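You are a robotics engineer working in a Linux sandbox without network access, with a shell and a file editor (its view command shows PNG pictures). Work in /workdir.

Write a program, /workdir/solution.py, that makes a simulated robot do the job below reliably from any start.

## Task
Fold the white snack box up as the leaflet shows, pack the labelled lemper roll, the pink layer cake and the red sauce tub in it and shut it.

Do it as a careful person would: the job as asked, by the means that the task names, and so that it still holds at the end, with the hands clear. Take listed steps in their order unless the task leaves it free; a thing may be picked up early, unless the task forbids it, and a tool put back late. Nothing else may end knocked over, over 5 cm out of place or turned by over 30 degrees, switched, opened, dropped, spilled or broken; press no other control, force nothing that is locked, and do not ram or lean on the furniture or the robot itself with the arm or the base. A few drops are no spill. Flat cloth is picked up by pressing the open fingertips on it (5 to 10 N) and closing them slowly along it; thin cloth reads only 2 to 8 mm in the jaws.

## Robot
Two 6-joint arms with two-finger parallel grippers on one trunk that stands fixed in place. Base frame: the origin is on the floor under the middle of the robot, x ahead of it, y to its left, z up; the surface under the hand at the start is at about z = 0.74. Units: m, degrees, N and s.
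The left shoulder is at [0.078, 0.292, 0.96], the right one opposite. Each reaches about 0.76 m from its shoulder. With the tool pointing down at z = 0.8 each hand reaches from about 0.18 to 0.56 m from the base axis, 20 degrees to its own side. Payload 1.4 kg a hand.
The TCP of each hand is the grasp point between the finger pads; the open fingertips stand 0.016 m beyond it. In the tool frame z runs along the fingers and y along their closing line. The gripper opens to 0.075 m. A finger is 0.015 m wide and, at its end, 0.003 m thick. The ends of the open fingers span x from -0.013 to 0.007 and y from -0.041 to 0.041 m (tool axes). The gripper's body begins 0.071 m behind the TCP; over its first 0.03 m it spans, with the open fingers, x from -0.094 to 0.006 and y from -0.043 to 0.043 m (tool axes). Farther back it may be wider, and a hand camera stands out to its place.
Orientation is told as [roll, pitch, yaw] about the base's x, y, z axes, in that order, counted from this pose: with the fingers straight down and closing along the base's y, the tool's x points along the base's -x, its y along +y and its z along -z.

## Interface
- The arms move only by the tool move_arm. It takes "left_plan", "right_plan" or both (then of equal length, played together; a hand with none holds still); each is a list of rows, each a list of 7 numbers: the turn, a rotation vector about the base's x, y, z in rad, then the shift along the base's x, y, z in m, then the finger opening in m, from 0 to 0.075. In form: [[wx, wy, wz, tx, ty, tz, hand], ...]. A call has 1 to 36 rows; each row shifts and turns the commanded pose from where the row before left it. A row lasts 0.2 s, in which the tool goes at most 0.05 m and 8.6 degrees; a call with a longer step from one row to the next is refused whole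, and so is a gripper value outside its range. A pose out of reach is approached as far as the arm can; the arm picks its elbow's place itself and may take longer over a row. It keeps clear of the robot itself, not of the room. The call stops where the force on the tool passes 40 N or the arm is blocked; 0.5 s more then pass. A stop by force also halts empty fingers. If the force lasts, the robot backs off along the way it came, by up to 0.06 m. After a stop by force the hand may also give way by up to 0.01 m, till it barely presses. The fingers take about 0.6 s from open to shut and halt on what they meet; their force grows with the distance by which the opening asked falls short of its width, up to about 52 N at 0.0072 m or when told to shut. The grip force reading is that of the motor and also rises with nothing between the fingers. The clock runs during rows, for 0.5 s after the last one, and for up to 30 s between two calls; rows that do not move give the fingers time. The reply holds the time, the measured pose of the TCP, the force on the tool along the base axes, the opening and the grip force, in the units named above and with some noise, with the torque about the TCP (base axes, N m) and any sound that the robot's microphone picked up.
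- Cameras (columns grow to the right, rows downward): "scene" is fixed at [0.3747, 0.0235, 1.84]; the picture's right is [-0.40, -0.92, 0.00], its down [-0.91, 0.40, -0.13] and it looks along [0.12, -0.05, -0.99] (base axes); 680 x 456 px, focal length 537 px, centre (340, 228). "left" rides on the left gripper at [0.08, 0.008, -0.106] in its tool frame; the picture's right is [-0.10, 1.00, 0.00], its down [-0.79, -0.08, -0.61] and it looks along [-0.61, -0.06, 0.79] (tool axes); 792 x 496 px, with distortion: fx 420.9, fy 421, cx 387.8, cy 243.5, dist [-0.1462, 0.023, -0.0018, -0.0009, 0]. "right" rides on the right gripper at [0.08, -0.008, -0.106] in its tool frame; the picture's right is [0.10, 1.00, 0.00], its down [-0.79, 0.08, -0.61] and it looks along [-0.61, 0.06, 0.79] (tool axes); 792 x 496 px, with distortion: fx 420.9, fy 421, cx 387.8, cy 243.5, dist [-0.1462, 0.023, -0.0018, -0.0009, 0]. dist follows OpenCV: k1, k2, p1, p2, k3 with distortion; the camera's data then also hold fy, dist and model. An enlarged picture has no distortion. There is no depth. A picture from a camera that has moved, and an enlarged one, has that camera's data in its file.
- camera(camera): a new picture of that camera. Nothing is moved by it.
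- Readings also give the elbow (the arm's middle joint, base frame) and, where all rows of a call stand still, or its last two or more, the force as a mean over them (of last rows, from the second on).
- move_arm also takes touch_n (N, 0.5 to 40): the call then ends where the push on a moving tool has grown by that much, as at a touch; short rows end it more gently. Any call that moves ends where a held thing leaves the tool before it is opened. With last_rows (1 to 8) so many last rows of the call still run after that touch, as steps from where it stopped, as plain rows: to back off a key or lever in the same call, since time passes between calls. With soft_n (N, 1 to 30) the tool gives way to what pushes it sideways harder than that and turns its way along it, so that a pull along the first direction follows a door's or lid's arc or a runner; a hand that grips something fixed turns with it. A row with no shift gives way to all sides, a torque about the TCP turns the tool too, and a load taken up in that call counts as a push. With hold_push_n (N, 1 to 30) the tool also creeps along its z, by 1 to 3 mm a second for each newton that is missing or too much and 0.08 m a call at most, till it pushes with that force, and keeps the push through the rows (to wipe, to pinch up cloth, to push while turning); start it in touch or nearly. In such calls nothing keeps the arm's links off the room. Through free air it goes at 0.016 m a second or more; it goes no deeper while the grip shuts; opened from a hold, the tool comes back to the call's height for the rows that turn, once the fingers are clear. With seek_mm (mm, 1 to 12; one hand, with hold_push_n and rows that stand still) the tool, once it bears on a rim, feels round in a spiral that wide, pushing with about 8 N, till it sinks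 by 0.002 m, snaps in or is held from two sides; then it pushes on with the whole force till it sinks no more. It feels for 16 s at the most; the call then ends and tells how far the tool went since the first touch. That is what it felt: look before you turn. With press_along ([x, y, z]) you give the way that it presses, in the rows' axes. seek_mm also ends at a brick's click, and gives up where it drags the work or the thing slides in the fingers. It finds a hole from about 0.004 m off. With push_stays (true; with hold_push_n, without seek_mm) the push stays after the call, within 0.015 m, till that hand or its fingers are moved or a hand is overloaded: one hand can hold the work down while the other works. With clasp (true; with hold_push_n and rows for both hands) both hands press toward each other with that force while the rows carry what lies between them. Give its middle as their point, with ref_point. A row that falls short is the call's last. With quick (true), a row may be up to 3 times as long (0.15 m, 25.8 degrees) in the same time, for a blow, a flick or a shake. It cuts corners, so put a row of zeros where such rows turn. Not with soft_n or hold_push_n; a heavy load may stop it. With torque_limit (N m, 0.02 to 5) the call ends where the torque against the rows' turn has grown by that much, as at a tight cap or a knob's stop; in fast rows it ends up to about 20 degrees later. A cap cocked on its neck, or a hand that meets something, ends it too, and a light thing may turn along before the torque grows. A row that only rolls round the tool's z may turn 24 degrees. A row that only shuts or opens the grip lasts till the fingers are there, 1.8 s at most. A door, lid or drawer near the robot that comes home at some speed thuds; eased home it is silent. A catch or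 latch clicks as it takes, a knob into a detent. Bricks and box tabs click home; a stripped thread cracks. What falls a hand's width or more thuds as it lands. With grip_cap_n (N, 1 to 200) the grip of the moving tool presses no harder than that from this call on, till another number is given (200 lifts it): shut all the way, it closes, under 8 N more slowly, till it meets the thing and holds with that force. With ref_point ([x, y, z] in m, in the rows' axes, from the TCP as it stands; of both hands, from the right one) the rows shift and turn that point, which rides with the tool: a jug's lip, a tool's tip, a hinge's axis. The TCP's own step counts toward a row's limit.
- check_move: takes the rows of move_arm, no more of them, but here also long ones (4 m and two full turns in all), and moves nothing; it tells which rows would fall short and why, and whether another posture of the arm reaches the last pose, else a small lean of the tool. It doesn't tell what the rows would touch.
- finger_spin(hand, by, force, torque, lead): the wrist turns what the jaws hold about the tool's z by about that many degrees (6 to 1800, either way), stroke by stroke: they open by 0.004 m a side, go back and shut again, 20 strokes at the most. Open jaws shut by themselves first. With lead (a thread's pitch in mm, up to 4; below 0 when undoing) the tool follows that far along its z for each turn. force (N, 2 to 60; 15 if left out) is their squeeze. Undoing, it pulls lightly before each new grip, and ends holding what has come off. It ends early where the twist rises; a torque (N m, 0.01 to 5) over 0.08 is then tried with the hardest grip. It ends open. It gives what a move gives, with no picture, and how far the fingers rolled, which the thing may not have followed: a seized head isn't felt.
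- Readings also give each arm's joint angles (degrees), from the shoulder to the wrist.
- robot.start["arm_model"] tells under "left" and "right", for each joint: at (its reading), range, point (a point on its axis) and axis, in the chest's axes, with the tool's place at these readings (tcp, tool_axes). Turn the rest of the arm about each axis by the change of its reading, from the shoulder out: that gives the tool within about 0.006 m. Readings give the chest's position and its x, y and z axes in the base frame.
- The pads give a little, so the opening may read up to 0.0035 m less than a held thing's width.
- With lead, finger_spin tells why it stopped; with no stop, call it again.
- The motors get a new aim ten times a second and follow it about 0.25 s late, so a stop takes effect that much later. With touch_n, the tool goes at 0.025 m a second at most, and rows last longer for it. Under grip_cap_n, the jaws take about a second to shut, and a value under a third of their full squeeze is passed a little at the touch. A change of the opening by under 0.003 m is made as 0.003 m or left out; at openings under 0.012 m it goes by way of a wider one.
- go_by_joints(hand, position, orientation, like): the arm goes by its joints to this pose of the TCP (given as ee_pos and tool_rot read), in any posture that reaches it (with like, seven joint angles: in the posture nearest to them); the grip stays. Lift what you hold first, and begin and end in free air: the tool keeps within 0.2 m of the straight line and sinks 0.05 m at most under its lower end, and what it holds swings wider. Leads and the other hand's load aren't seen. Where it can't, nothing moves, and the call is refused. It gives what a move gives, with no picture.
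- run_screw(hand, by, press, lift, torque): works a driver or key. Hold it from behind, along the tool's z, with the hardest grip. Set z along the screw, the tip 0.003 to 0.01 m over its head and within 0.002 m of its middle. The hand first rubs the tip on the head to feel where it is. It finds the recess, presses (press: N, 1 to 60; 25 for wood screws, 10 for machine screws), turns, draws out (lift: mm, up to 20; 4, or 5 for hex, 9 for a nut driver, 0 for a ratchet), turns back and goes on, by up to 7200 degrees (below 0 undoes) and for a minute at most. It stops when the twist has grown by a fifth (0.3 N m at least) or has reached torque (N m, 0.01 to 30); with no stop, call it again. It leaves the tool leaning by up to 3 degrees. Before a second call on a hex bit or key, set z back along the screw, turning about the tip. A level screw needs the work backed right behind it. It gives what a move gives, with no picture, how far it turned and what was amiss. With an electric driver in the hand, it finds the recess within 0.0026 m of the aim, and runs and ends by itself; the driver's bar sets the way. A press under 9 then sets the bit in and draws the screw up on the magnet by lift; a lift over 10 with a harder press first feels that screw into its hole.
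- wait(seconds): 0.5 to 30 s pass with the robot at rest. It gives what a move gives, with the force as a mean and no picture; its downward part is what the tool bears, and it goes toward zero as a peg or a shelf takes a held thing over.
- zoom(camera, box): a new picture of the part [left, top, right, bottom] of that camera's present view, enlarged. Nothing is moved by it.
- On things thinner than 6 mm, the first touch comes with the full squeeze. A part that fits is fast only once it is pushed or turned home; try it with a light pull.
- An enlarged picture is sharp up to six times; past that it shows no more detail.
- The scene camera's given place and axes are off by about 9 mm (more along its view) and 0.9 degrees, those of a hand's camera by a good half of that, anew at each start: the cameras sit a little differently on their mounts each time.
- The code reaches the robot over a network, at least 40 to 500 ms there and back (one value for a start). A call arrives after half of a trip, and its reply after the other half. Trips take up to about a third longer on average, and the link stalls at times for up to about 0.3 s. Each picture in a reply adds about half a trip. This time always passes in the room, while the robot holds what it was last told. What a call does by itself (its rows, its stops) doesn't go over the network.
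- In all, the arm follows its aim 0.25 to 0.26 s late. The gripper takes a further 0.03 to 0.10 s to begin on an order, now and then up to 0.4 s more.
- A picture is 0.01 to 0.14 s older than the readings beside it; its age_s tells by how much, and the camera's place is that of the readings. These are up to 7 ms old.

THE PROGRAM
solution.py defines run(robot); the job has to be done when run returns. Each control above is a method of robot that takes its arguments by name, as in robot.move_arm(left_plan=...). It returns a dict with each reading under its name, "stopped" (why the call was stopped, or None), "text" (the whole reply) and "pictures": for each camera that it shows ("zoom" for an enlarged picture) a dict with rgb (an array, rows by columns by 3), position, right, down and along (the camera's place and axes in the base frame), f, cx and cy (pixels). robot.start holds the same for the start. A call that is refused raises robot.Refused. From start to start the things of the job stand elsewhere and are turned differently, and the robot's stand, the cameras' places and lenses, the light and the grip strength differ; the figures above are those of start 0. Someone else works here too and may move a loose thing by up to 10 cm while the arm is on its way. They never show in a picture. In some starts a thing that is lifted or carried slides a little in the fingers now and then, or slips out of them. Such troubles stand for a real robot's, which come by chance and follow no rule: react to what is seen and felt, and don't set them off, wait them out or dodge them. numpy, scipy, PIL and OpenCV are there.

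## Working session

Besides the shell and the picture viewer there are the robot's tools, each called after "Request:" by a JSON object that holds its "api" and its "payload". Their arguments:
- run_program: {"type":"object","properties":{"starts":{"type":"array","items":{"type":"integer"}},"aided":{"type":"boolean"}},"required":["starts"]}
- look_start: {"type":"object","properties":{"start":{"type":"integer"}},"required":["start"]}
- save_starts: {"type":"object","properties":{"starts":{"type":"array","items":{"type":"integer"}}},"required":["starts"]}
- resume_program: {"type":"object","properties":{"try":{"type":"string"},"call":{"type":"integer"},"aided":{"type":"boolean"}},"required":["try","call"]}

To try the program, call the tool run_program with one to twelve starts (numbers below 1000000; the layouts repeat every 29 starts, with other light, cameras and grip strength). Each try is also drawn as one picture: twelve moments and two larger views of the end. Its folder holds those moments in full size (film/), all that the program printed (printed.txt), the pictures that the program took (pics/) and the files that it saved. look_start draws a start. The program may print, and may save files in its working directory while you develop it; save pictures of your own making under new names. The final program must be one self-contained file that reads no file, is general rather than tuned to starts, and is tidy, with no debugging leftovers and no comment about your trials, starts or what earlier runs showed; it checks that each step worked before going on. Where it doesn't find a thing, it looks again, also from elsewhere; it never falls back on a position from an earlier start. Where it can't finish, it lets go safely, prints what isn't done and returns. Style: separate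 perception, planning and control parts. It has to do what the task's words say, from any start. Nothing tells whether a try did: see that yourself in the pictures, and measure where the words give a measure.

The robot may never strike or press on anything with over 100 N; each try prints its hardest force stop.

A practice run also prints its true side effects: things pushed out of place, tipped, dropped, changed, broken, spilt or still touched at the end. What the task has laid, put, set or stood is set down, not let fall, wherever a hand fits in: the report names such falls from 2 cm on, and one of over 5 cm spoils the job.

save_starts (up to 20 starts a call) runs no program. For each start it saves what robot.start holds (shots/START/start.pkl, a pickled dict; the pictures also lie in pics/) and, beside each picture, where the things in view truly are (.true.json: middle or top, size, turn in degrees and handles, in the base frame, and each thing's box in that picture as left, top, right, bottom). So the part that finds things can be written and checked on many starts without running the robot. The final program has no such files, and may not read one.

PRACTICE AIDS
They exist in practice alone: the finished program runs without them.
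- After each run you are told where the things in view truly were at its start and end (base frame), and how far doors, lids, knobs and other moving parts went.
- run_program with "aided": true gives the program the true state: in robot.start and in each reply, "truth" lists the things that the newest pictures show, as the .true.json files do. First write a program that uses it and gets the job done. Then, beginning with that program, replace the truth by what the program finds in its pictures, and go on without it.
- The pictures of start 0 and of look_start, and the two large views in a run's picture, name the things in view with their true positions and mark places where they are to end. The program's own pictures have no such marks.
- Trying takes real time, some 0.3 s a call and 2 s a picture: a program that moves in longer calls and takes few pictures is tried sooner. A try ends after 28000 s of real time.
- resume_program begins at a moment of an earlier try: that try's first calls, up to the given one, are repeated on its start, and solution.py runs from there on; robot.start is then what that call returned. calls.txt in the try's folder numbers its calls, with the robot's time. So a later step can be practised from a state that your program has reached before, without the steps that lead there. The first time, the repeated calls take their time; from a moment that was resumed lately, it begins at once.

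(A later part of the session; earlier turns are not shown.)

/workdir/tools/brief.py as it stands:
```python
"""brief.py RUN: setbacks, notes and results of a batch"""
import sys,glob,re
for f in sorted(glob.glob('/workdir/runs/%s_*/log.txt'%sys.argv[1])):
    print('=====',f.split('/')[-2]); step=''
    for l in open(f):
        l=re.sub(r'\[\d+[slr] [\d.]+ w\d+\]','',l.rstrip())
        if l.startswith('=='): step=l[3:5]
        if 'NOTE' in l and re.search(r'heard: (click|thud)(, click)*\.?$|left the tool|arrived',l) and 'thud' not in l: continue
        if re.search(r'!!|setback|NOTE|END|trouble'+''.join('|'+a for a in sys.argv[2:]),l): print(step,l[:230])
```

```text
truly, parts that move: white snack box right back ear turns from 90 (shut) to 0 (open) degrees: 0 at the start, -0.2 to 119.2 on the way, 89.6 at the end; white snack box right lid wing turns from 90 (shut) to 0 (open) degrees: 0 at the start, 0 to 172 on the way, 92.1 at the end; white snack box right outer wall turns from 90 (shut) to 0 (open) degrees: 0 at the start, 0 to 90.4 on the way, 89.6 at the end; white snack box right wall top turns from 90 (shut) to 0 (open) degrees: 0 at the start, -0.1 to 90.6 on the way, 88.2 at the end; white snack box right front ear turns from 90 (shut) to 0 (open) degrees: -0 at the start, -0 to 92.3 on the way, 89.5 at the end; white snack box right inner wall turns from 90 (shut) to 0 (open) degrees: 0 at the start, -0.1 to 111.7 on the way, 91.1 at the end; white snack box back wall turns from 90 (shut) to 0 (open) degrees: -0 at the start, -0 to 138.8 on the way, 91.1 at the end; white snack box lid turns from 90 (shut) to 0 (open) degrees: -0 at the start, -4.3 to 91.1 on the way, 91.1 at the end
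ok | setbacks 2 | lid=91.1? flap=88.6

start 104: the program ran to its end; ended at 803 s after 327 calls; force stops 0; side effects: none; picture: runs/103_start104/film.png
truly, at the start (base frame, m): white snack box middle [0.577, -0.238, 0.741], turned 130.0 degrees; labelled lemper roll middle [0.681, 0.054, 0.757], turned 83.0 degrees; white snack box inside top [0.574, -0.24, 0.743], turned 130.0 degrees; pink layer cake middle [0.43, 0.071, 0.751], turned -123.0 degrees; red sauce tub middle [0.403, -0.547, 0.753], turned -168.0 degrees; white snack box right lid wing middle [0.362, -0.273, 0.741], turned to 0.0 degrees (shut 90.0, open 0.0); white snack box right back ear middle [0.427, -0.203, 0.741], turned to 0.0 degrees (shut 90.0, open 0.0); white snack box lid middle [0.434, -0.358, 0.741], turned to -0.0 degrees (shut 90.0, open 0.0); white snack box tuck flap middle [0.366, -0.415, 0.741], turned to -0.0 degrees (shut 90.0, open 0.0); white snack box back wall middle [0.505, -0.298, 0.741], turned to -0.0 degrees (shut 90.0, open 0.0); white snack box right wall top middle [0.47, -0.11, 0.741], turned to 0.0 degrees (shut 90.0, open 0.0); white snack box right inner wall middle [0.447, -0.083, 0.741], turned to 0.0 degrees (shut 90.0, open 0.0); white snack box right outer wall middle [0.493, -0.137, 0.741], turned to 0.0 degrees (shut 90.0, open 0.0); white snack box left lid wing middle [0.505, -0.443, 0.741], turned to 0.0 degrees (shut 90.0, open 0.0); white snack box right front ear middle [0.569, -0.084, 0.741], turned to -0.0 degrees (shut 90.0, open 0.0); white snack box left back ear middle [0.585, -0.391, 0.741], turned to 0.0 degrees (shut 90.0, open 0.0)
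truly, at the end (base frame, m): white snack box middle [0.428, -0.006, 0.741], turned -88.0 degrees; white snack box left wall top middle [0.424, 0.089, 0.807], turned to 87.6 degrees (shut 90.0, open 0.0); white snack box left outer wall middle [0.424, 0.092, 0.774], turned to 89.6 degrees (shut 90.0, open 0.0); white snack box right front ear middle [0.397, -0.102, 0.773], turned to 89.5 degrees (shut 90.0, open 0.0); white snack box right wall top middle [0.431, -0.101, 0.807], turned to 87.8 degrees (shut 90.0, open 0.0); white snack box left inner wall middle [0.425, 0.085, 0.775], turned to 91.7 degrees (shut 90.0, open 0.0); white snack box left lid wing middle [0.425, 0.08, 0.78], turned to 92.8 degrees (shut 90.0, open 0.0); white snack box right outer wall middle [0.431, -0.105, 0.774], turned to 89.6 degrees (shut 90.0, open 0.0); white snack box right inner wall middle [0.431, -0.097, 0.775], turned to 91.5 degrees (shut 90.0, open 0.0); white snack box right lid wing middle [0.431, -0.092, 0.78], turned to 92.8 degrees (shut 90.0, open 0.0); white snack box front wall middle [0.366, -0.008, 0.774], turned to 89.3 degrees (shut 90.0, open 0.0); white snack box tuck flap middle [0.369, -0.008, 0.773], turned to 88.5 degrees (shut 90.0, open 0.0); white snack box lid middle [0.428, -0.006, 0.804], turned to 91.1 degrees (shut 90.0, open 0.0)
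truly, parts that move: white snack box right lid wing turns from 90 (shut) to 0 (open) degrees: 0 at the start, 0 to 172 on the way, 92.8 at the end; white snack box right back ear turns from 90 (shut) to 0 (open) degrees: 0 at the start, -1.4 to 114.5 on the way, 89.5 at the end; white snack box lid turns from 90 (shut) to 0 (open) degrees: -0 at the start, -4.4 to 91.1 on the way, 91.1 at the end; white snack box tuck flap turns from 90 (shut) to 0 (open) degrees: -0 at the start, -0 to 133.9 on the way, 88.5 at the end; white snack box back wall turns from 90 (shut) to 0 (open) degrees: -0 at the start, -0 to 138.9 on the way, 91.1 at the end; white snack box right wall top turns from 90 (shut) to 0 (open) degrees: 0 at the start, -0.1 to 90.3 on the way, 87.8 at the end; white snack box right inner wall turns from 90 (shut) to 0 (open) degrees: 0 at the start, 0 to 120.4 on the way, 91.5 at the end; white snack box right outer wall turns from 90 (shut) to 0 (open) degrees: 0 at the start, 0 to 90.4 on the way, 89.6 at the end
ok | setbacks 0 | lid=91.1 flap=88.5

start 169: the program ran to its end; ended at 761 s after 444 calls; force stops 1, the hardest at 40 N; side effects: none; picture: runs/103_start169/film.png
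truly, at the start (base frame, m): white snack box middle [0.46, -0.228, 0.741], turned -72.0 degrees; labelled lemper roll middle [0.509, 0.155, 0.757], turned 0.0 degrees; white snack box inside top [0.464, -0.226, 0.743], turned -72.0 degrees; pink layer cake middle [0.685, 0.034, 0.751], turned -47.0 degrees; red sauce tub middle [0.491, -0.54, 0.753], turned 104.0 degrees; white snack box front wall middle [0.371, -0.257, 0.741], turned to 0.0 degrees (shut 90.0, open 0.0); white snack box right front ear middle [0.41, -0.373, 0.741], turned to -0.0 degrees (shut 90.0, open 0.0); white snack box left front ear middle [0.334, -0.14, 0.741], turned to -0.0 degrees (shut 90.0, open 0.0); white snack box right outer wall middle [0.501, -0.352, 0.741], turned to 0.0 degrees (shut 90.0, open 0.0); white snack box left outer wall middle [0.42, -0.103, 0.741], turned to 0.0 degrees (shut 90.0, open 0.0); white snack box right wall top middle [0.512, -0.386, 0.741], turned to 0.0 degrees (shut 90.0, open 0.0); white snack box left wall top middle [0.409, -0.069, 0.741], turned to 0.0 degrees (shut 90.0, open 0.0); white snack box back wall middle [0.55, -0.199, 0.741], turned to -0.0 degrees (shut 90.0, open 0.0); white snack box right inner wall middle [0.523, -0.42, 0.741], turned to 0.0 degrees (shut 90.0, open 0.0); white snack box left inner wall middle [0.398, -0.035, 0.741], turned to 0.0 degrees (shut 90.0, open 0.0); white snack box right back ear middle [0.586, -0.316, 0.741], turned to 0.0 degrees (shut 90.0, open 0.0)
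truly, at the end (base frame, m): white snack box middle [0.42, 0.023, 0.741], turned -84.0 degrees; white snack box left wall top middle [0.411, 0.118, 0.807], turned to 88.8 degrees (shut 90.0, open 0.0); white snack box left front ear middle [0.376, 0.114, 0.773], turned to 89.5 degrees (shut 90.0, open 0.0); white snack box right wall top middle [0.429, -0.072, 0.807], turned to 87.3 degrees (shut 90.0, open 0.0); white snack box left outer wall middle [0.41, 0.121, 0.774], turned to 89.6 degrees (shut 90.0, open 0.0); white snack box left inner wall middle [0.411, 0.114, 0.775], turned to 90.5 degrees (shut 90.0, open 0.0); white snack box left lid wing middle [0.412, 0.11, 0.78], turned to 90.4 degrees (shut 90.0, open 0.0); white snack box right outer wall middle [0.43, -0.075, 0.774], turned to 89.6 degrees (shut 90.0, open 0.0); white snack box right inner wall middle [0.429, -0.068, 0.775], turned to 92.1 degrees (shut 90.0, open 0.0); white snack box right lid wing middle [0.429, -0.063, 0.78], turned to 89.9 degrees (shut 90.0, open 0.0); white snack box front wall middle [0.358, 0.017, 0.774], turned to 89.2 degrees (shut 90.0, open 0.0); white snack box tuck flap middle [0.361, 0.017, 0.773], turned to 88.5 degrees (shut 90.0, open 0.0); white snack box lid middle [0.42, 0.023, 0.804], turned to 91.1 degrees (shut 90.0, open 0.0)
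truly, parts that move: white snack box front wall turns from 90 (shut) to 0 (open) degrees: 0 at the start, -3.6 to 116.7 on the way, 89.2 at the end; white snack box right front ear turns from 90 (shut) to 0 (open) degrees: -0 at the start, -0.4 to 91.5 on the way, 89.5 at the end; white snack box left front ear turns from 90 (shut) to 0 (open) degrees: -0 at the start, -0 to 91.5 on the way, 89.5 at the end; white snack box right outer wall turns from 90 (shut) to 0 (open) degrees: 0 at the start, -2.1 to 90 on the way, 89.6 at the end; white snack box left outer wall turns from 90 (shut) to 0 (open) degrees: 0 at the start, 0 to 90.3 on the way, 89.6 at the end; white snack box right wall top turns from 90 (shut) to 0 (open) degrees: 0 at the start, 0 to 89.6 on the way, 87.3 at the end; white snack box left wall top turns from 90 (shut) to 0 (open) degrees: 0 at the start, -0.1 to 90.9 on the way, 88.8 at the end; white snack box back wall turns from 90 (shut) to 0 (open) degrees: -0 at the start, -0 to 139.8 on the way, 91.1 at the end
ok | setbacks 2 | lid=91.1 flap=88.5

start 121: the program ran to its end; ended at 689 s after 365 calls; force stops 0; side effects: none; picture: runs/103_start121/film.png
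truly, at the start (base frame, m): white snack box middle [0.445, -0.192, 0.741], turned -10.0 degrees; labelled lemper roll middle [0.243, 0.081, 0.757], turned -167.0 degrees; white snack box inside top [0.446, -0.188, 0.743], turned -10.0 degrees; pink layer cake middle [0.246, 0.201, 0.751], turned -155.0 degrees; red sauce tub middle [0.401, -0.572, 0.753], turned 132.0 degrees; white snack box left lid wing middle [0.369, 0.012, 0.741], turned to 0.0 degrees (shut 90.0, open 0.0); white snack box left back ear middle [0.341, -0.079, 0.741], turned to 0.0 degrees (shut 90.0, open 0.0); white snack box left front ear middle [0.308, -0.262, 0.741], turned to -0.0 degrees (shut 90.0, open 0.0); white snack box left inner wall middle [0.246, -0.156, 0.741], turned to 0.0 degrees (shut 90.0, open 0.0); white snack box left wall top middle [0.281, -0.163, 0.741], turned to 0.0 degrees (shut 90.0, open 0.0); white snack box left outer wall middle [0.316, -0.169, 0.741], turned to 0.0 degrees (shut 90.0, open 0.0); white snack box lid middle [0.478, -0.008, 0.741], turned to -0.0 degrees (shut 90.0, open 0.0); white snack box front wall middle [0.429, -0.284, 0.741], turned to 0.0 degrees (shut 90.0, open 0.0); white snack box back wall middle [0.462, -0.099, 0.741], turned to -0.0 degrees (shut 90.0, open 0.0); white snack box tuck flap middle [0.494, 0.079, 0.741], turned to -0.0 degrees (shut 90.0, open 0.0); white snack box right front ear middle [0.549, -0.305, 0.741], turned to -0.0 degrees (shut 90.0, open 0.0)
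truly, at the end (base frame, m): white snack box middle [0.424, 0.007, 0.741], turned -87.0 degrees; white snack box left wall top middle [0.418, 0.102, 0.807], turned to 87.8 degrees (shut 90.0, open 0.0); white snack box left outer wall middle [0.418, 0.105, 0.774], turned to 89.6 degrees (shut 90.0, open 0.0); white snack box right front ear middle [0.395, -0.09, 0.773], turned to 89.5 degrees (shut 90.0, open 0.0); white snack box right wall top middle [0.429, -0.088, 0.807], turned to 90.0 degrees (shut 90.0, open 0.0); white snack box left inner wall middle [0.418, 0.098, 0.775], turned to 91.5 degrees (shut 90.0, open 0.0); white snack box left lid wing middle [0.419, 0.093, 0.78], turned to 91.3 degrees (shut 90.0, open 0.0); white snack box right outer wall middle [0.429, -0.092, 0.774], turned to 89.6 degrees (shut 90.0, open 0.0); white snack box right inner wall middle [0.429, -0.084, 0.775], turned to 89.4 degrees (shut 90.0, open 0.0); white snack box right lid wing middle [0.429, -0.079, 0.78], turned to 91.5 degrees (shut 90.0, open 0.0); white snack box front wall middle [0.362, 0.003, 0.774], turned to 89.2 degrees (shut 90.0, open 0.0); white snack box tuck flap middle [0.365, 0.003, 0.773], turned to 88.5 degrees (shut 90.0, open 0.0); white snack box lid middle [0.424, 0.007, 0.804], turned to 91.1 degrees (shut 90.0, open 0.0)
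truly, parts that move: white snack box left lid wing turns from 90 (shut) to 0 (open) degrees: 0 at the start, 0 to 172 on the way, 91.3 at the end; white snack box left back ear turns from 90 (shut) to 0 (open) degrees: 0 at the start, -1.5 to 117.3 on the way, 89.6 at the end; white snack box left front ear turns from 90 (shut) to 0 (open) degrees: -0 at the start, -0 to 91.7 on the way, 89.5 at the end; white snack box left inner wall turns from 90 (shut) to 0 (open) degrees: 0 at the start, 0 to 117.4 on the way, 91.5 at the end; white snack box left wall top turns from 90 (shut) to 0 (open) degrees: 0 at the start, 0 to 90.5 on the way, 87.8 at the end; white snack box left outer wall turns from 90 (shut) to 0 (open) degrees: 0 at the start, -2 to 90.3 on the way, 89.6 at the end; white snack box lid turns from 90 (shut) to 0 (open) degrees: -0 at the start, -4.7 to 91.1 on the way, 91.1 at the end; white snack box front wall turns from 90 (shut) to 0 (open) degrees: 0 at the start, -2 to 117.3 on the way, 89.2 at the end
ok | setbacks 0 | lid=91.1 flap=88.5

start 98: the program ran to its end; ended at 719 s after 376 calls; force stops 0; side effects: none; picture: runs/103_start98/film.png
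truly, at the start (base frame, m): white snack box middle [0.472, -0.197, 0.741], turned -94.0 degrees; labelled lemper roll middle [0.706, 0.162, 0.757], turned 50.0 degrees; white snack box inside top [0.476, -0.197, 0.743], turned -94.0 degrees; pink layer cake middle [0.44, 0.25, 0.751], turned 176.0 degrees; red sauce tub middle [0.369, -0.499, 0.753], turned -14.0 degrees; white snack box right front ear middle [0.371, -0.312, 0.741], turned to -0.0 degrees (shut 90.0, open 0.0); white snack box front wall middle [0.379, -0.19, 0.741], turned to 0.0 degrees (shut 90.0, open 0.0); white snack box left front ear middle [0.389, -0.068, 0.741], turned to -0.0 degrees (shut 90.0, open 0.0); white snack box right outer wall middle [0.462, -0.327, 0.741], turned to 0.0 degrees (shut 90.0, open 0.0); white snack box left inner wall middle [0.487, 0.005, 0.741], turned to 0.0 degrees (shut 90.0, open 0.0); white snack box right wall top middle [0.46, -0.363, 0.741], turned to 0.0 degrees (shut 90.0, open 0.0); white snack box left wall top middle [0.485, -0.03, 0.741], turned to 0.0 degrees (shut 90.0, open 0.0); white snack box right inner wall middle [0.457, -0.398, 0.741], turned to 0.0 degrees (shut 90.0, open 0.0); white snack box left outer wall middle [0.482, -0.066, 0.741], turned to 0.0 degrees (shut 90.0, open 0.0); white snack box right back ear middle [0.555, -0.326, 0.741], turned to 0.0 degrees (shut 90.0, open 0.0); white snack box back wall middle [0.566, -0.204, 0.741], turned to -0.0 degrees (shut 90.0, open 0.0)
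truly, at the end (base frame, m): white snack box middle [0.442, 0.012, 0.741], turned -86.0 degrees; white snack box left wall top middle [0.436, 0.107, 0.807], turned to 88.6 degrees (shut 90.0, open 0.0); white snack box left front ear middle [0.402, 0.104, 0.773], turned to 89.5 degrees (shut 90.0, open 0.0); white snack box left outer wall middle [0.436, 0.11, 0.774], turned to 89.6 degrees (shut 90.0, open 0.0); white snack box right wall top middle [0.449, -0.083, 0.807], turned to 84.2 degrees (shut 90.0, open 0.0); white snack box left inner wall middle [0.436, 0.103, 0.775], turned to 90.8 degrees (shut 90.0, open 0.0); white snack box left lid wing middle [0.437, 0.098, 0.78], turned to 91.0 degrees (shut 90.0, open 0.0); white snack box right outer wall middle [0.449, -0.087, 0.774], turned to 89.6 degrees (shut 90.0, open 0.0); white snack box right inner wall middle [0.448, -0.08, 0.775], turned to 95.1 degrees (shut 90.0, open 0.0); white snack box right lid wing middle [0.449, -0.075, 0.78], turned to 90.0 degrees (shut 90.0, open 0.0); white snack box front wall middle [0.38, 0.007, 0.774], turned to 89.2 degrees (shut 90.0, open 0.0); white snack box tuck flap middle [0.383, 0.008, 0.773], turned to 88.6 degrees (shut 90.0, open 0.0)
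truly, parts that move: white snack box right front ear turns from 90 (shut) to 0 (open) degrees: -0 at the start, -0 to 91.6 on the way, 89.5 at the end; white snack box front wall turns from 90 (shut) to 0 (open) degrees: 0 at the start, -4.2 to 116.7 on the way, 89.2 at the end; white snack box left front ear turns from 90 (shut) to 0 (open) degrees: -0 at the start, -0.2 to 91.4 on the way, 89.5 at the end; white snack box right outer wall turns from 90 (shut) to 0 (open) degrees: 0 at the start, 0 to 90.4 on the way, 89.6 at the end; white snack box left inner wall turns from 90 (shut) to 0 (open) degrees: 0 at the start, 0 to 109.7 on the way, 90.8 at the end; white snack box right wall top turns from 90 (shut) to 0 (open) degrees: 0 at the start, -0.1 to 86.8 on the way, 84.2 at the end; white snack box left wall top turns from 90 (shut) to 0 (open) degrees: 0 at the start, -0.1 to 91.4 on the way, 88.6 at the end; white snack box right inner wall turns from 90 (shut) to 0 (open) degrees: 0 at the start, 0 to 121.1 on the way, 95.1 at the end
ok | setbacks 1 | lid=91.0? flap=88.6

start 105: the program ran to its end; ended at 826 s after 397 calls; force stops 1, the hardest at 40 N; side effects: none; picture: runs/103_start105/film.png
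truly, at the start (base frame, m): white snack box middle [0.503, -0.262, 0.741], turned -8.0 degrees; labelled lemper roll middle [0.655, 0.149, 0.757], turned -122.0 degrees; white snack box inside top [0.503, -0.258, 0.743], turned -8.0 degrees; pink layer cake middle [0.425, 0.073, 0.751], turned -149.0 degrees; red sauce tub middle [0.441, -0.605, 0.753], turned -19.0 degrees; white snack box left front ear middle [0.368, -0.336, 0.741], turned to -0.0 degrees (shut 90.0, open 0.0); white snack box left outer wall middle [0.373, -0.243, 0.741], turned to 0.0 degrees (shut 90.0, open 0.0); white snack box left wall top middle [0.337, -0.238, 0.741], turned to 0.0 degrees (shut 90.0, open 0.0); white snack box left inner wall middle [0.302, -0.233, 0.741], turned to 0.0 degrees (shut 90.0, open 0.0); white snack box front wall middle [0.489, -0.354, 0.741], turned to 0.0 degrees (shut 90.0, open 0.0); white snack box left back ear middle [0.394, -0.153, 0.741], turned to 0.0 degrees (shut 90.0, open 0.0); white snack box back wall middle [0.516, -0.168, 0.741], turned to -0.0 degrees (shut 90.0, open 0.0); white snack box right front ear middle [0.611, -0.371, 0.741], turned to -0.0 degrees (shut 90.0, open 0.0); white snack box left lid wing middle [0.419, -0.061, 0.741], turned to 0.0 degrees (shut 90.0, open 0.0); white snack box right outer wall middle [0.632, -0.28, 0.741], turned to 0.0 degrees (shut 90.0, open 0.0); white snack box lid middle [0.529, -0.077, 0.741], turned to -0.0 degrees (shut 90.0, open 0.0)
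truly, at the end (base frame, m): white snack box middle [0.425, 0.001, 0.741], turned -87.0 degrees; white snack box left wall top middle [0.42, 0.096, 0.807], turned to 88.2 degrees (shut 90.0, open 0.0); white snack box left front ear middle [0.385, 0.094, 0.773], turned to 89.5 degrees (shut 90.0, open 0.0); white snack box right wall top middle [0.43, -0.094, 0.807], turned to 88.4 degrees (shut 90.0, open 0.0); white snack box left outer wall middle [0.42, 0.099, 0.774], turned to 89.6 degrees (shut 90.0, open 0.0); white snack box left inner wall middle [0.42, 0.092, 0.775], turned to 91.2 degrees (shut 90.0, open 0.0); white snack box left lid wing middle [0.421, 0.087, 0.78], turned to 91.6 degrees (shut 90.0, open 0.0); white snack box right outer wall middle [0.43, -0.097, 0.774], turned to 89.6 degrees (shut 90.0, open 0.0); white snack box right inner wall middle [0.429, -0.09, 0.775], turned to 91.0 degrees (shut 90.0, open 0.0); white snack box right lid wing middle [0.43, -0.085, 0.78], turned to 91.4 degrees (shut 90.0, open 0.0); white snack box front wall middle [0.363, -0.002, 0.774], turned to 89.2 degrees (shut 90.0, open 0.0); white snack box tuck flap middle [0.366, -0.002, 0.773], turned to 88.6 degrees (shut 90.0, open 0.0); white snack box lid middle [0.425, 0.001, 0.804], turned to 91.0 degrees (shut 90.0, open 0.0)
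truly, parts that move: white snack box left front ear turns from 90 (shut) to 0 (open) degrees: -0 at the start, -0 to 91.6 on the way, 89.5 at the end; white snack box left outer wall turns from 90 (shut) to 0 (open) degrees: 0 at the start, -1.9 to 90.4 on the way, 89.6 at the end; white snack box left wall top turns from 90 (shut) to 0 (open) degrees: 0 at the start, 0 to 90.3 on the way, 88.2 at the end; white snack box left inner wall turns from 90 (shut) to 0 (open) degrees: 0 at the start, 0 to 118.6 on the way, 91.2 at the end; white snack box front wall turns from 90 (shut) to 0 (open) degrees: 0 at the start, -2.6 to 117.3 on the way, 89.2 at the end; white snack box left back ear turns from 90 (shut) to 0 (open) degrees: 0 at the start, -0.5 to 115.9 on the way, 89.6 at the end; white snack box back wall turns from 90 (shut) to 0 (open) degrees: -0 at the start, -0 to 138.5 on the way, 91.2 at the end; white snack box right front ear turns from 90 (shut) to 0 (open) degrees: -0 at the start, -0.1 to 91.4 on the way, 89.5 at the end
ok | setbacks 2 | lid=91.0 flap=88.6

start 148: the program ran to its end; ended at 776 s after 403 calls; force stops 0; side effects: none; picture: runs/103_start148/film.png
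truly, at the start (base frame, m): white snack box middle [0.321, -0.121, 0.741], turned -111.0 degrees; labelled lemper roll middle [0.46, 0.319, 0.757], turned -119.0 degrees; white snack box inside top [0.325, -0.122, 0.743], turned -111.0 degrees; pink layer cake middle [0.229, 0.192, 0.751], turned -141.0 degrees; red sauce tub middle [0.331, -0.39, 0.753], turned 122.0 degrees; white snack box back wall middle [0.409, -0.155, 0.741], turned to -0.0 degrees (shut 90.0, open 0.0); white snack box right back ear middle [0.363, -0.269, 0.741], turned to 0.0 degrees (shut 90.0, open 0.0); white snack box right outer wall middle [0.273, -0.243, 0.741], turned to 0.0 degrees (shut 90.0, open 0.0); white snack box right wall top middle [0.26, -0.276, 0.741], turned to 0.0 degrees (shut 90.0, open 0.0); white snack box left inner wall middle [0.395, 0.067, 0.741], turned to 0.0 degrees (shut 90.0, open 0.0); white snack box left front ear middle [0.28, 0.027, 0.741], turned to -0.0 degrees (shut 90.0, open 0.0); white snack box right lid wing middle [0.455, -0.293, 0.741], turned to 0.0 degrees (shut 90.0, open 0.0); white snack box lid middle [0.495, -0.189, 0.741], turned to -0.0 degrees (shut 90.0, open 0.0); white snack box left wall top middle [0.382, 0.034, 0.741], turned to 0.0 degrees (shut 90.0, open 0.0); white snack box right inner wall middle [0.247, -0.309, 0.741], turned to 0.0 degrees (shut 90.0, open 0.0); white snack box left outer wall middle [0.369, 0.001, 0.741], turned to 0.0 degrees (shut 90.0, open 0.0)
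truly, at the end (base frame, m): white snack box middle [0.437, 0.012, 0.741], turned -87.0 degrees; white snack box left wall top middle [0.432, 0.107, 0.807], turned to 88.7 degrees (shut 90.0, open 0.0); white snack box left front ear middle [0.398, 0.105, 0.773], turned to 89.5 degrees (shut 90.0, open 0.0); white snack box right wall top middle [0.442, -0.084, 0.807], turned to 88.1 degrees (shut 90.0, open 0.0); white snack box left outer wall middle [0.432, 0.11, 0.774], turned to 89.6 degrees (shut 90.0, open 0.0); white snack box left inner wall middle [0.432, 0.103, 0.775], turned to 90.7 degrees (shut 90.0, open 0.0); white snack box left lid wing middle [0.433, 0.097, 0.78], turned to 92.3 degrees (shut 90.0, open 0.0); white snack box right outer wall middle [0.442, -0.087, 0.774], turned to 89.6 degrees (shut 90.0, open 0.0); white snack box right inner wall middle [0.442, -0.08, 0.775], turned to 91.3 degrees (shut 90.0, open 0.0); white snack box right lid wing middle [0.442, -0.074, 0.78], turned to 92.3 degrees (shut 90.0, open 0.0); white snack box front wall middle [0.375, 0.008, 0.774], turned to 89.2 degrees (shut 90.0, open 0.0); white snack box tuck flap middle [0.378, 0.008, 0.773], turned to 88.6 degrees (shut 90.0, open 0.0); white snack box lid middle [0.438, 0.012, 0.804], turned to 91.1 degrees (shut 90.0, open 0.0)
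truly, parts that move: white snack box back wall turns from 90 (shut) to 0 (open) degrees: -0 at the start, -0 to 138.7 on the way, 91.2 at the end; white snack box right back ear turns from 90 (shut) to 0 (open) degrees: 0 at the start, 0 to 120.9 on the way, 89.5 at the end; white snack box right outer wall turns from 90 (shut) to 0 (open) degrees: 0 at the start, 0 to 90.3 on the way, 89.6 at the end; white snack box right wall top turns from 90 (shut) to 0 (open) degrees: 0 at the start, -0.1 to 90.6 on the way, 88.1 at the end; white snack box left inner wall turns from 90 (shut) to 0 (open) degrees: 0 at the start, 0 to 110.2 on the way, 90.7 at the end; white snack box left front ear turns from 90 (shut) to 0 (open) degrees: -0 at the start, -0.2 to 91.1 on the way, 89.5 at the end; white snack box right lid wing turns from 90 (shut) to 0 (open) degrees: 0 at the start, 0 to 172 on the way, 92.3 at the end; white snack box lid turns from 90 (shut) to 0 (open) degrees: -0 at the start, -4.6 to 91.1 on the way, 91.1 at the end
ok | setbacks 2 | lid=91.1 flap=88.6

start 97: the program ran to its end; ended at 31 s after 24 calls; force stops 0; side effects: none; picture: runs/103_start97/film.png
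truly, at the start (base frame, m): white snack box middle [0.456, 0.023, 0.741], turned 123.0 degrees; labelled lemper roll middle [0.246, 0.284, 0.757], turned 25.0 degrees; white snack box inside top [0.453, 0.021, 0.743], turned 123.0 degrees; pink layer cake middle [0.537, 0.332, 0.751], turned 115.0 degrees; red sauce tub middle [0.28, -0.288, 0.753], turned 53.0 degrees; white snack box lid middle [0.299, -0.077, 0.741], turned to -0.0 degrees (shut 90.0, open 0.0); white snack box right inner wall middle [0.347, 0.194, 0.741], turned to 0.0 degrees (shut 90.0, open 0.0); white snack box right wall top middle [0.366, 0.164, 0.741], turned to 0.0 degrees (shut 90.0, open 0.0); white snack box right lid wing middle [0.239, 0.016, 0.741], turned to 0.0 degrees (shut 90.0, open 0.0); white snack box tuck flap middle [0.225, -0.125, 0.741], turned to -0.0 degrees (shut 90.0, open 0.0); white snack box right outer wall middle [0.386, 0.134, 0.741], turned to 0.0 degrees (shut 90.0, open 0.0); white snack box back wall middle [0.377, -0.027, 0.741], turned to -0.0 degrees (shut 90.0, open 0.0); white snack box right back ear middle [0.312, 0.077, 0.741], turned to 0.0 degrees (shut 90.0, open 0.0); white snack box right front ear middle [0.468, 0.176, 0.741], turned to -0.0 degrees (shut 90.0, open 0.0); white snack box left lid wing middle [0.359, -0.171, 0.741], turned to 0.0 degrees (shut 90.0, open 0.0); white snack box left back ear middle [0.444, -0.13, 0.741], turned to 0.0 degrees (shut 90.0, open 0.0)
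truly, at the end (base frame, m): white snack box middle [0.456, 0.023, 0.741], turned 123.0 degrees; labelled lemper roll middle [0.246, 0.284, 0.757], turned 25.0 degrees; white snack box inside top [0.453, 0.021, 0.743], turned 123.0 degrees; pink layer cake middle [0.537, 0.332, 0.751], turned 115.0 degrees; red sauce tub middle [0.28, -0.288, 0.753], turned 53.0 degrees; white snack box right inner wall middle [0.347, 0.194, 0.741], turned to 0.0 degrees (shut 90.0, open 0.0); white snack box left lid wing middle [0.359, -0.171, 0.741], turned to 0.0 degrees (shut 90.0, open 0.0); white snack box right wall top middle [0.366, 0.164, 0.741], turned to 0.0 degrees (shut 90.0, open 0.0); white snack box tuck flap middle [0.225, -0.125, 0.741], turned to -0.0 degrees (shut 90.0, open 0.0); white snack box right outer wall middle [0.386, 0.134, 0.741], turned to 0.0 degrees (shut 90.0, open 0.0); white snack box left back ear middle [0.444, -0.13, 0.741], turned to 0.0 degrees (shut 90.0, open 0.0); white snack box right front ear middle [0.468, 0.176, 0.741], turned to -0.0 degrees (shut 90.0, open 0.0); white snack box lid middle [0.299, -0.077, 0.741], turned to -0.0 degrees (shut 90.0, open 0.0); white snack box right back ear middle [0.312, 0.077, 0.741], turned to 0.0 degrees (shut 90.0, open 0.0); white snack box left inner wall middle [0.565, -0.147, 0.741], turned to 0.0 degrees (shut 90.0, open 0.0); white snack box back wall middle [0.377, -0.027, 0.741], turned to -0.0 degrees (shut 90.0, open 0.0)
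truly, parts that move: white snack box lid turns from 90 (shut) to 0 (open) degrees: -0 at the start, -0 to -0 on the way, -0 at the end; white snack box right inner wall turns from 90 (shut) to 0 (open) degrees: 0 at the start, 0 to 0 on the way, 0 at the end; white snack box right wall top turns from 90 (shut) to 0 (open) degrees: 0 at the start, 0 to 0 on the way, 0 at the end; white snack box right lid wing turns from 90 (shut) to 0 (open) degrees: 0 at the start, 0 to 0 on the way, 0 at the end; white snack box tuck flap turns from 90 (shut) to 0 (open) degrees: -0 at the start, -0 to -0 on the way, -0 at the end; white snack box right outer wall turns from 90 (shut) to 0 (open) degrees: 0 at the start, 0 to 0 on the way, 0 at the end; white snack box back wall turns from 90 (shut) to 0 (open) degrees: -0 at the start, -0 to -0 on the way, -0 at the end; white snack box right back ear turns from 90 (shut) to 0 (open) degrees: 0 at the start, 0 to 0 on the way, 0 at the end
FAILED in 0 find the box and the snacks at call 22: KeyError('scene') | setbacks 0 | lid=-0.0 flap=-0.0

start 94: the program ran to its end; ended at 810 s after 346 calls; force stops 0; side effects: none; picture: runs/103_start94/film.png
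truly, at the start (base frame, m): white snack box middle [0.406, -0.023, 0.741], turned -108.0 degrees; labelled lemper roll middle [0.441, 0.279, 0.757], turned 91.0 degrees; white snack box inside top [0.41, -0.024, 0.743], turned -108.0 degrees; pink layer cake middle [0.597, 0.166, 0.751], turned 163.0 degrees; red sauce tub middle [0.382, -0.372, 0.753], turned 173.0 degrees; white snack box right front ear middle [0.281, -0.112, 0.741], turned to -0.0 degrees (shut 90.0, open 0.0); white snack box left front ear middle [0.355, 0.122, 0.741], turned to -0.0 degrees (shut 90.0, open 0.0); white snack box right outer wall middle [0.367, -0.148, 0.741], turned to 0.0 degrees (shut 90.0, open 0.0); white snack box right wall top middle [0.356, -0.182, 0.741], turned to 0.0 degrees (shut 90.0, open 0.0); white snack box right inner wall middle [0.345, -0.216, 0.741], turned to 0.0 degrees (shut 90.0, open 0.0); white snack box front wall middle [0.317, 0.005, 0.741], turned to 0.0 degrees (shut 90.0, open 0.0); white snack box left outer wall middle [0.446, 0.102, 0.741], turned to 0.0 degrees (shut 90.0, open 0.0); white snack box left wall top middle [0.457, 0.136, 0.741], turned to 0.0 degrees (shut 90.0, open 0.0); white snack box right back ear middle [0.458, -0.168, 0.741], turned to 0.0 degrees (shut 90.0, open 0.0); white snack box left inner wall middle [0.467, 0.17, 0.741], turned to 0.0 degrees (shut 90.0, open 0.0); white snack box back wall middle [0.496, -0.051, 0.741], turned to -0.0 degrees (shut 90.0, open 0.0)
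truly, at the end (base frame, m): white snack box middle [0.439, -0.002, 0.741], turned -88.0 degrees; white snack box right front ear middle [0.408, -0.098, 0.773], turned to 89.5 degrees (shut 90.0, open 0.0); white snack box right wall top middle [0.443, -0.097, 0.807], turned to 87.9 degrees (shut 90.0, open 0.0); white snack box left wall top middle [0.436, 0.093, 0.807], turned to 86.8 degrees (shut 90.0, open 0.0); white snack box left front ear middle [0.401, 0.092, 0.773], turned to 89.5 degrees (shut 90.0, open 0.0); white snack box right outer wall middle [0.443, -0.1, 0.774], turned to 89.6 degrees (shut 90.0, open 0.0); white snack box left outer wall middle [0.436, 0.097, 0.774], turned to 89.6 degrees (shut 90.0, open 0.0); white snack box right inner wall middle [0.443, -0.093, 0.775], turned to 91.5 degrees (shut 90.0, open 0.0); white snack box left inner wall middle [0.436, 0.09, 0.775], turned to 92.6 degrees (shut 90.0, open 0.0); white snack box right lid wing middle [0.443, -0.088, 0.78], turned to 92.8 degrees (shut 90.0, open 0.0); white snack box left lid wing middle [0.436, 0.084, 0.78], turned to 92.1 degrees (shut 90.0, open 0.0); white snack box front wall middle [0.377, -0.004, 0.774], turned to 89.2 degrees (shut 90.0, open 0.0); white snack box tuck flap middle [0.38, -0.004, 0.773], turned to 88.6 degrees (shut 90.0, open 0.0); white snack box lid middle [0.439, -0.002, 0.804], turned to 91.0 degrees (shut 90.0, open 0.0)
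truly, parts that move: white snack box right front ear turns from 90 (shut) to 0 (open) degrees: -0 at the start, -0 to 91.5 on the way, 89.5 at the end; white snack box left front ear turns from 90 (shut) to 0 (open) degrees: -0 at the start, -0.1 to 91.4 on the way, 89.5 at the end; white snack box right outer wall turns from 90 (shut) to 0 (open) degrees: 0 at the start, 0 to 90.4 on the way, 89.6 at the end; white snack box right wall top turns from 90 (shut) to 0 (open) degrees: 0 at the start, 0 to 90.2 on the way, 87.9 at the end; white snack box right inner wall turns from 90 (shut) to 0 (open) degrees: 0 at the start, 0 to 119.5 on the way, 91.5 at the end; white snack box front wall turns from 90 (shut) to 0 (open) degrees: 0 at the start, -3.1 to 117.3 on the way, 89.2 at the end; white snack box left outer wall turns from 90 (shut) to 0 (open) degrees: 0 at the start, -1.9 to 90 on the way, 89.6 at the end; white snack box left wall top turns from 90 (shut) to 0 (open) degrees: 0 at the start, 0 to 90.1 on the way, 86.8 at the end
ok | setbacks 0 | lid=91.0 flap=88.6

start 89: the program ran to its end; ended at 794 s after 392 calls; force stops 1, the hardest at 40 N; side effects: none; picture: runs/103_start89/film.png
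truly, at the start (base frame, m): white snack box middle [0.414, -0.182, 0.741], turned -107.0 degrees; labelled lemper roll middle [0.627, 0.177, 0.757], turned -125.0 degrees; white snack box inside top [0.417, -0.183, 0.743], turned -107.0 degrees; pink layer cake middle [0.351, 0.27, 0.751], turned 28.0 degrees; red sauce tub middle [0.54, -0.434, 0.753], turned -152.0 degrees; white snack box left front ear middle [0.36, -0.038, 0.741], turned to -0.0 degrees (shut 90.0, open 0.0); white snack box left inner wall middle [0.471, 0.012, 0.741], turned to 0.0 degrees (shut 90.0, open 0.0); white snack box left wall top middle [0.461, -0.022, 0.741], turned to 0.0 degrees (shut 90.0, open 0.0); white snack box left outer wall middle [0.451, -0.057, 0.741], turned to 0.0 degrees (shut 90.0, open 0.0); white snack box right inner wall middle [0.356, -0.376, 0.741], turned to 0.0 degrees (shut 90.0, open 0.0); white snack box right wall top middle [0.366, -0.342, 0.741], turned to 0.0 degrees (shut 90.0, open 0.0); white snack box right front ear middle [0.29, -0.273, 0.741], turned to -0.0 degrees (shut 90.0, open 0.0); white snack box front wall middle [0.324, -0.155, 0.741], turned to 0.0 degrees (shut 90.0, open 0.0); white snack box right outer wall middle [0.376, -0.308, 0.741], turned to 0.0 degrees (shut 90.0, open 0.0); white snack box left back ear middle [0.537, -0.091, 0.741], turned to 0.0 degrees (shut 90.0, open 0.0); white snack box right back ear middle [0.467, -0.326, 0.741], turned to 0.0 degrees (shut 90.0, open 0.0)
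truly, at the end (base frame, m): white snack box middle [0.434, 0.001, 0.741], turned -86.0 degrees; white snack box left wall top middle [0.427, 0.096, 0.807], turned to 87.3 degrees (shut 90.0, open 0.0); white snack box left front ear middle [0.393, 0.094, 0.773], turned to 89.5 degrees (shut 90.0, open 0.0); white snack box left outer wall middle [0.427, 0.099, 0.774], turned to 89.6 degrees (shut 90.0, open 0.0); white snack box right front ear middle [0.406, -0.096, 0.773], turned to 89.5 degrees (shut 90.0, open 0.0); white snack box right wall top middle [0.44, -0.094, 0.807], turned to 88.1 degrees (shut 90.0, open 0.0); white snack box left inner wall middle [0.428, 0.092, 0.775], turned to 92.1 degrees (shut 90.0, open 0.0); white snack box left lid wing middle [0.428, 0.087, 0.78], turned to 91.8 degrees (shut 90.0, open 0.0); white snack box right outer wall middle [0.44, -0.097, 0.774], turned to 89.6 degrees (shut 90.0, open 0.0); white snack box right inner wall middle [0.44, -0.09, 0.775], turned to 91.3 degrees (shut 90.0, open 0.0); white snack box right lid wing middle [0.44, -0.085, 0.78], turned to 91.6 degrees (shut 90.0, open 0.0); white snack box front wall middle [0.372, -0.003, 0.774], turned to 89.2 degrees (shut 90.0, open 0.0); white snack box tuck flap middle [0.375, -0.003, 0.773], turned to 88.6 degrees (shut 90.0, open 0.0); white snack box lid middle [0.434, 0.001, 0.804], turned to 91.1 degrees (shut 90.0, open 0.0)
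truly, parts that move: white snack box left front ear turns from 90 (shut) to 0 (open) degrees: -0 at the start, -0.6 to 91.4 on the way, 89.5 at the end; white snack box left inner wall turns from 90 (shut) to 0 (open) degrees: 0 at the start, 0 to 110.5 on the way, 92.1 at the end; white snack box left wall top turns from 90 (shut) to 0 (open) degrees: 0 at the start, 0 to 90.7 on the way, 87.3 at the end; white snack box left outer wall turns from 90 (shut) to 0 (open) degrees: 0 at the start, -1.8 to 90.3 on the way, 89.6 at the end; white snack box right inner wall turns from 90 (shut) to 0 (open) degrees: 0 at the start, 0 to 111.2 on the way, 91.3 at the end; white snack box right wall top turns from 90 (shut) to 0 (open) degrees: 0 at the start, 0 to 90.8 on the way, 88.1 at the end; white snack box right front ear turns from 90 (shut) to 0 (open) degrees: -0 at the start, -0 to 91.3 on the way, 89.5 at the end; white snack box front wall turns from 90 (shut) to 0 (open) degrees: 0 at the start, -4.4 to 116.9 on the way, 89.2 at the end
ok | setbacks 0 | lid=91.1 flap=88.6
```

```bash
cd /workdir; python3 tools/brief.py 103 | grep -v "^.. END ok" | cut -c1-200; cat runs/103_start97/log.txt | cut -c1-400
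```

```text
===== 103_start104
===== 103_start105
9    NOTE 226 stopped in row 1 (right hand): the force on the tool passed its limit at 40 N (the readings are from after the stop); the commanded pose is now the measured one
11 #253 trouble open [55.2, 74.9]
11 !! play:1725 < follow:1689 < carry:2081 < move:2108 < pack:2165 < <lambda>:2481
11 #261 setback: stopped in row 12 (left hand): the held thing left the tool; the commanded pose is now the measured one box d(-0,4,-0) |
11 !! pick:2059 < move:2104 < pack:2165 < <lambda>:2481
11 #268 setback: the lemper roll is not where it was box d(-0,4,-0) |
===== 103_start113
1  #55 trouble open [53.8, 74.9]
1  !! check_grip:2076 < carry:2083 < move:2108 < move_aside:2136 < park:2129
1  #58 setback: the layer cake is not in the fingers box d(3,4,-1) |
1  #74 trouble open [53.8, 74.9]
1  !! check_grip:2076 < carry:2083 < move:2108 < move_aside:2136 < park:2129
1  #77 setback: the layer cake is not in the fingers box d(3,4,-1) |
1  #93 trouble open [55.9, 74.9]
1  !! check_grip:2076 < carry:2083 < move:2108 < move_aside:2136 < park:2129
1  #96 setback: the layer cake is not in the fingers box d(3,4,-1) |
2    NOTE 206 stopped (right hand): the force on the tool passed its limit at 40 N (the readings are from after the stop); the commanded pose is now the measured one
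2    NOTE 213 right hand out of reach, approached as far as the arm can: row 11 (row 11: joint 4 at its end (1 is at the shoulder); short by 0.007 m and 2.0 degrees)
2  !! play:1730 < swing:1701 < travel:1908 < retire:1914 < raise_walls:2249
2  #213 setback: a pose was out of reach l(-37,-57,106)F(-8,15,-12)o3 box d(-4,22,-1) tilt40 | front=6.6 back=39.7 o-=0.8
2    NOTE 216 right hand out of reach, approached as far as the arm can: row 1 (row 1: joint 4 at its end (1 is at the shoulder); short by 0.017 m and 2.0 degrees)
2    NOTE 217 right hand out of reach, approached as far as the arm can: row 4 (row 4: joint 4 at its end (1 is at the shoulder); short by 0.019 m and 0.0 degrees)
3  [66s 0.42 w276 REJECTED]!! confirm_box:1997 < take:1931 < take_box:2274 < hold_box:2295 < fold_ear:2316 < <lambda>:2476
3  #247 setback: the box is not where it was r(92,-76,77)F(-1,1,-3)o30 box d(5,9,-2) tilt6 | lid=-1.5
3  !! check_bend:2004 < fold_ear:2328 < <lambda>:2476
3  #261 setback: a panel has sprung back to 8 degrees l(-112,3,88)F(18,17,-21)o0 r(64,-61,8)F(0,-0,-6)o2 box d(7,5,-1) |
3  [78s 0.41 w355 REJECTED]!! confirm_box:1997 < take:1931 < take_box:2274 < hold_box:2295 < fold_ear:2316 < <lambda>:2476
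3  #273 setback: the box is not where it was r(90,-89,69)F(-0,0,-1)o30 box d(8,6,-2) tilt12 |
3  [85s 0.41 w355 REJECTED]!! confirm_box:1997 < take:1931 < take_box:2274 < hold_box:2295 < fold_ear:2316 < <lambda>:2476
3  #283 setback: the box is not where it was r(93,-91,68)F(-1,2,-3)o30 box d(7,6,-2) tilt13 |
3  [92s 0.41 w354 REJECTED]!! confirm_box:1997 < take:1931 < take_box:2274 < hold_box:2295 < fold_ear:2316 < <lambda>:2476
3  #293 setback: the box is not where it was r(91,-89,69)F(-0,0,-1)o30 box d(7,6,-2) tilt13 |
3  !! confirm_box:1997 < take:1931 < take_box:2274 < hold_box:2295 < fold_ear:2316 < <lambda>:2476 Setback('the box is not where it was')
3  END FAILED in 3 fold a back ear in at call 295: Setback('the box is not where it was') | front=73.6 back=21.2? lid=-1.4?
===== 103_start114
12 #256 trouble open [57.4, 74.9]
12 !! confirm_box:1997 < move:2110 < pack:2165 < <lambda>:2481
12 #262 setback: the box is not where it was box d(-8,-2,2) | back=89.4 w-=-0.2
12 #279 trouble open [54.3, 74.9]
12 !! check_grip:2076 < carry:2083 < move:2108 < pack:2165 < <lambda>:2481
12 #282 setback: the layer cake is not in the fingers l(-165,-25,114)F(-0,-0,1)o54 box d(-2,-3,1) | w-=0.6
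===== 103_start115
12 #294 trouble open [55.2, 75.0]
12 !! check_grip:2076 < carry:2083 < move:2108 < pack:2165 < <lambda>:2481
12 #302 setback: the layer cake is not in the fingers box d(3,-3,-1) |
12 #329 trouble open [55.2, 75.0]
12 !! check_grip:2076 < carry:2083 < move:2108 < pack:2165 < <lambda>:2481
12 #336 setback: the layer cake is not in the fingers box d(3,-3,-1) |
===== 103_start121
===== 103_start148
11 !! pick:2059 < move:2104 < pack:2165 < <lambda>:2481
11 #255 setback: the lemper roll is not where it was box d(-7,13,1) |
12 #300 trouble open [74.9, 52.8]
12 !! check_grip:2076 < carry:2083 < move:2108 < pack:2165 < <lambda>:2481
12 #303 setback: the layer cake is not in the fingers r(-23,-41,116)F(0,-0,0)o53 box d(-7,13,1) |
===== 103_start169
1  !! pick:2059 < move:2104 < move_aside:2136 < park:2129
1  #38 setback: the lemper roll is not where it was r(99,-221,190)F(-0,-0,0)o75 box d(-16,8,2) |
1  #72 trouble open [54.0, 75.0]
1  !! check_grip:2076 < carry:2083 < move:2108 < move_aside:2136 < park:2129
1  #75 setback: the layer cake is not in the fingers r(98,-222,189)F(-0,0,1)o75 box d(-16,8,2) |
9    NOTE 281 stopped in row 2 (right hand): the force on the tool passed its limit at 40 N (the readings are from after the stop); the commanded pose is now the measured one
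===== 103_start89
9    NOTE 231 stopped in row 1 (left hand): the force on the tool passed its limit at 40 N (the readings are from after the stop); the commanded pose is now the measured one
===== 103_start94
===== 103_start97
0  [2s 0.07 w254 REJECTED]!! tints:1849 < map_table:1854 < survey:2043 KeyError('scene')
0  END FAILED in 0 find the box and the snacks at call 22: KeyError('scene') |
===== 103_start98
11 !! pick:2059 < move:2104 < pack:2165 < <lambda>:2481
11 #243 setback: the lemper roll is not where it was box d(-8,14,2) |
== 0 find the box and the snacks
[1l 0.82 w159][2s 0.07 w254 REJECTED][3l 0.68 w237][4l 0.66 w268][5l 0.73 w250][6r 0.63 w320][7r 0.62 w296][8r 0.57 w295]!! tints:1849 < map_table:1854 < survey:2043 KeyError('scene')
#23 failed box d(-17,-1,-177) | 
END FAILED in 0 find the box and the snacks at call 22: KeyError('scene') | 
```

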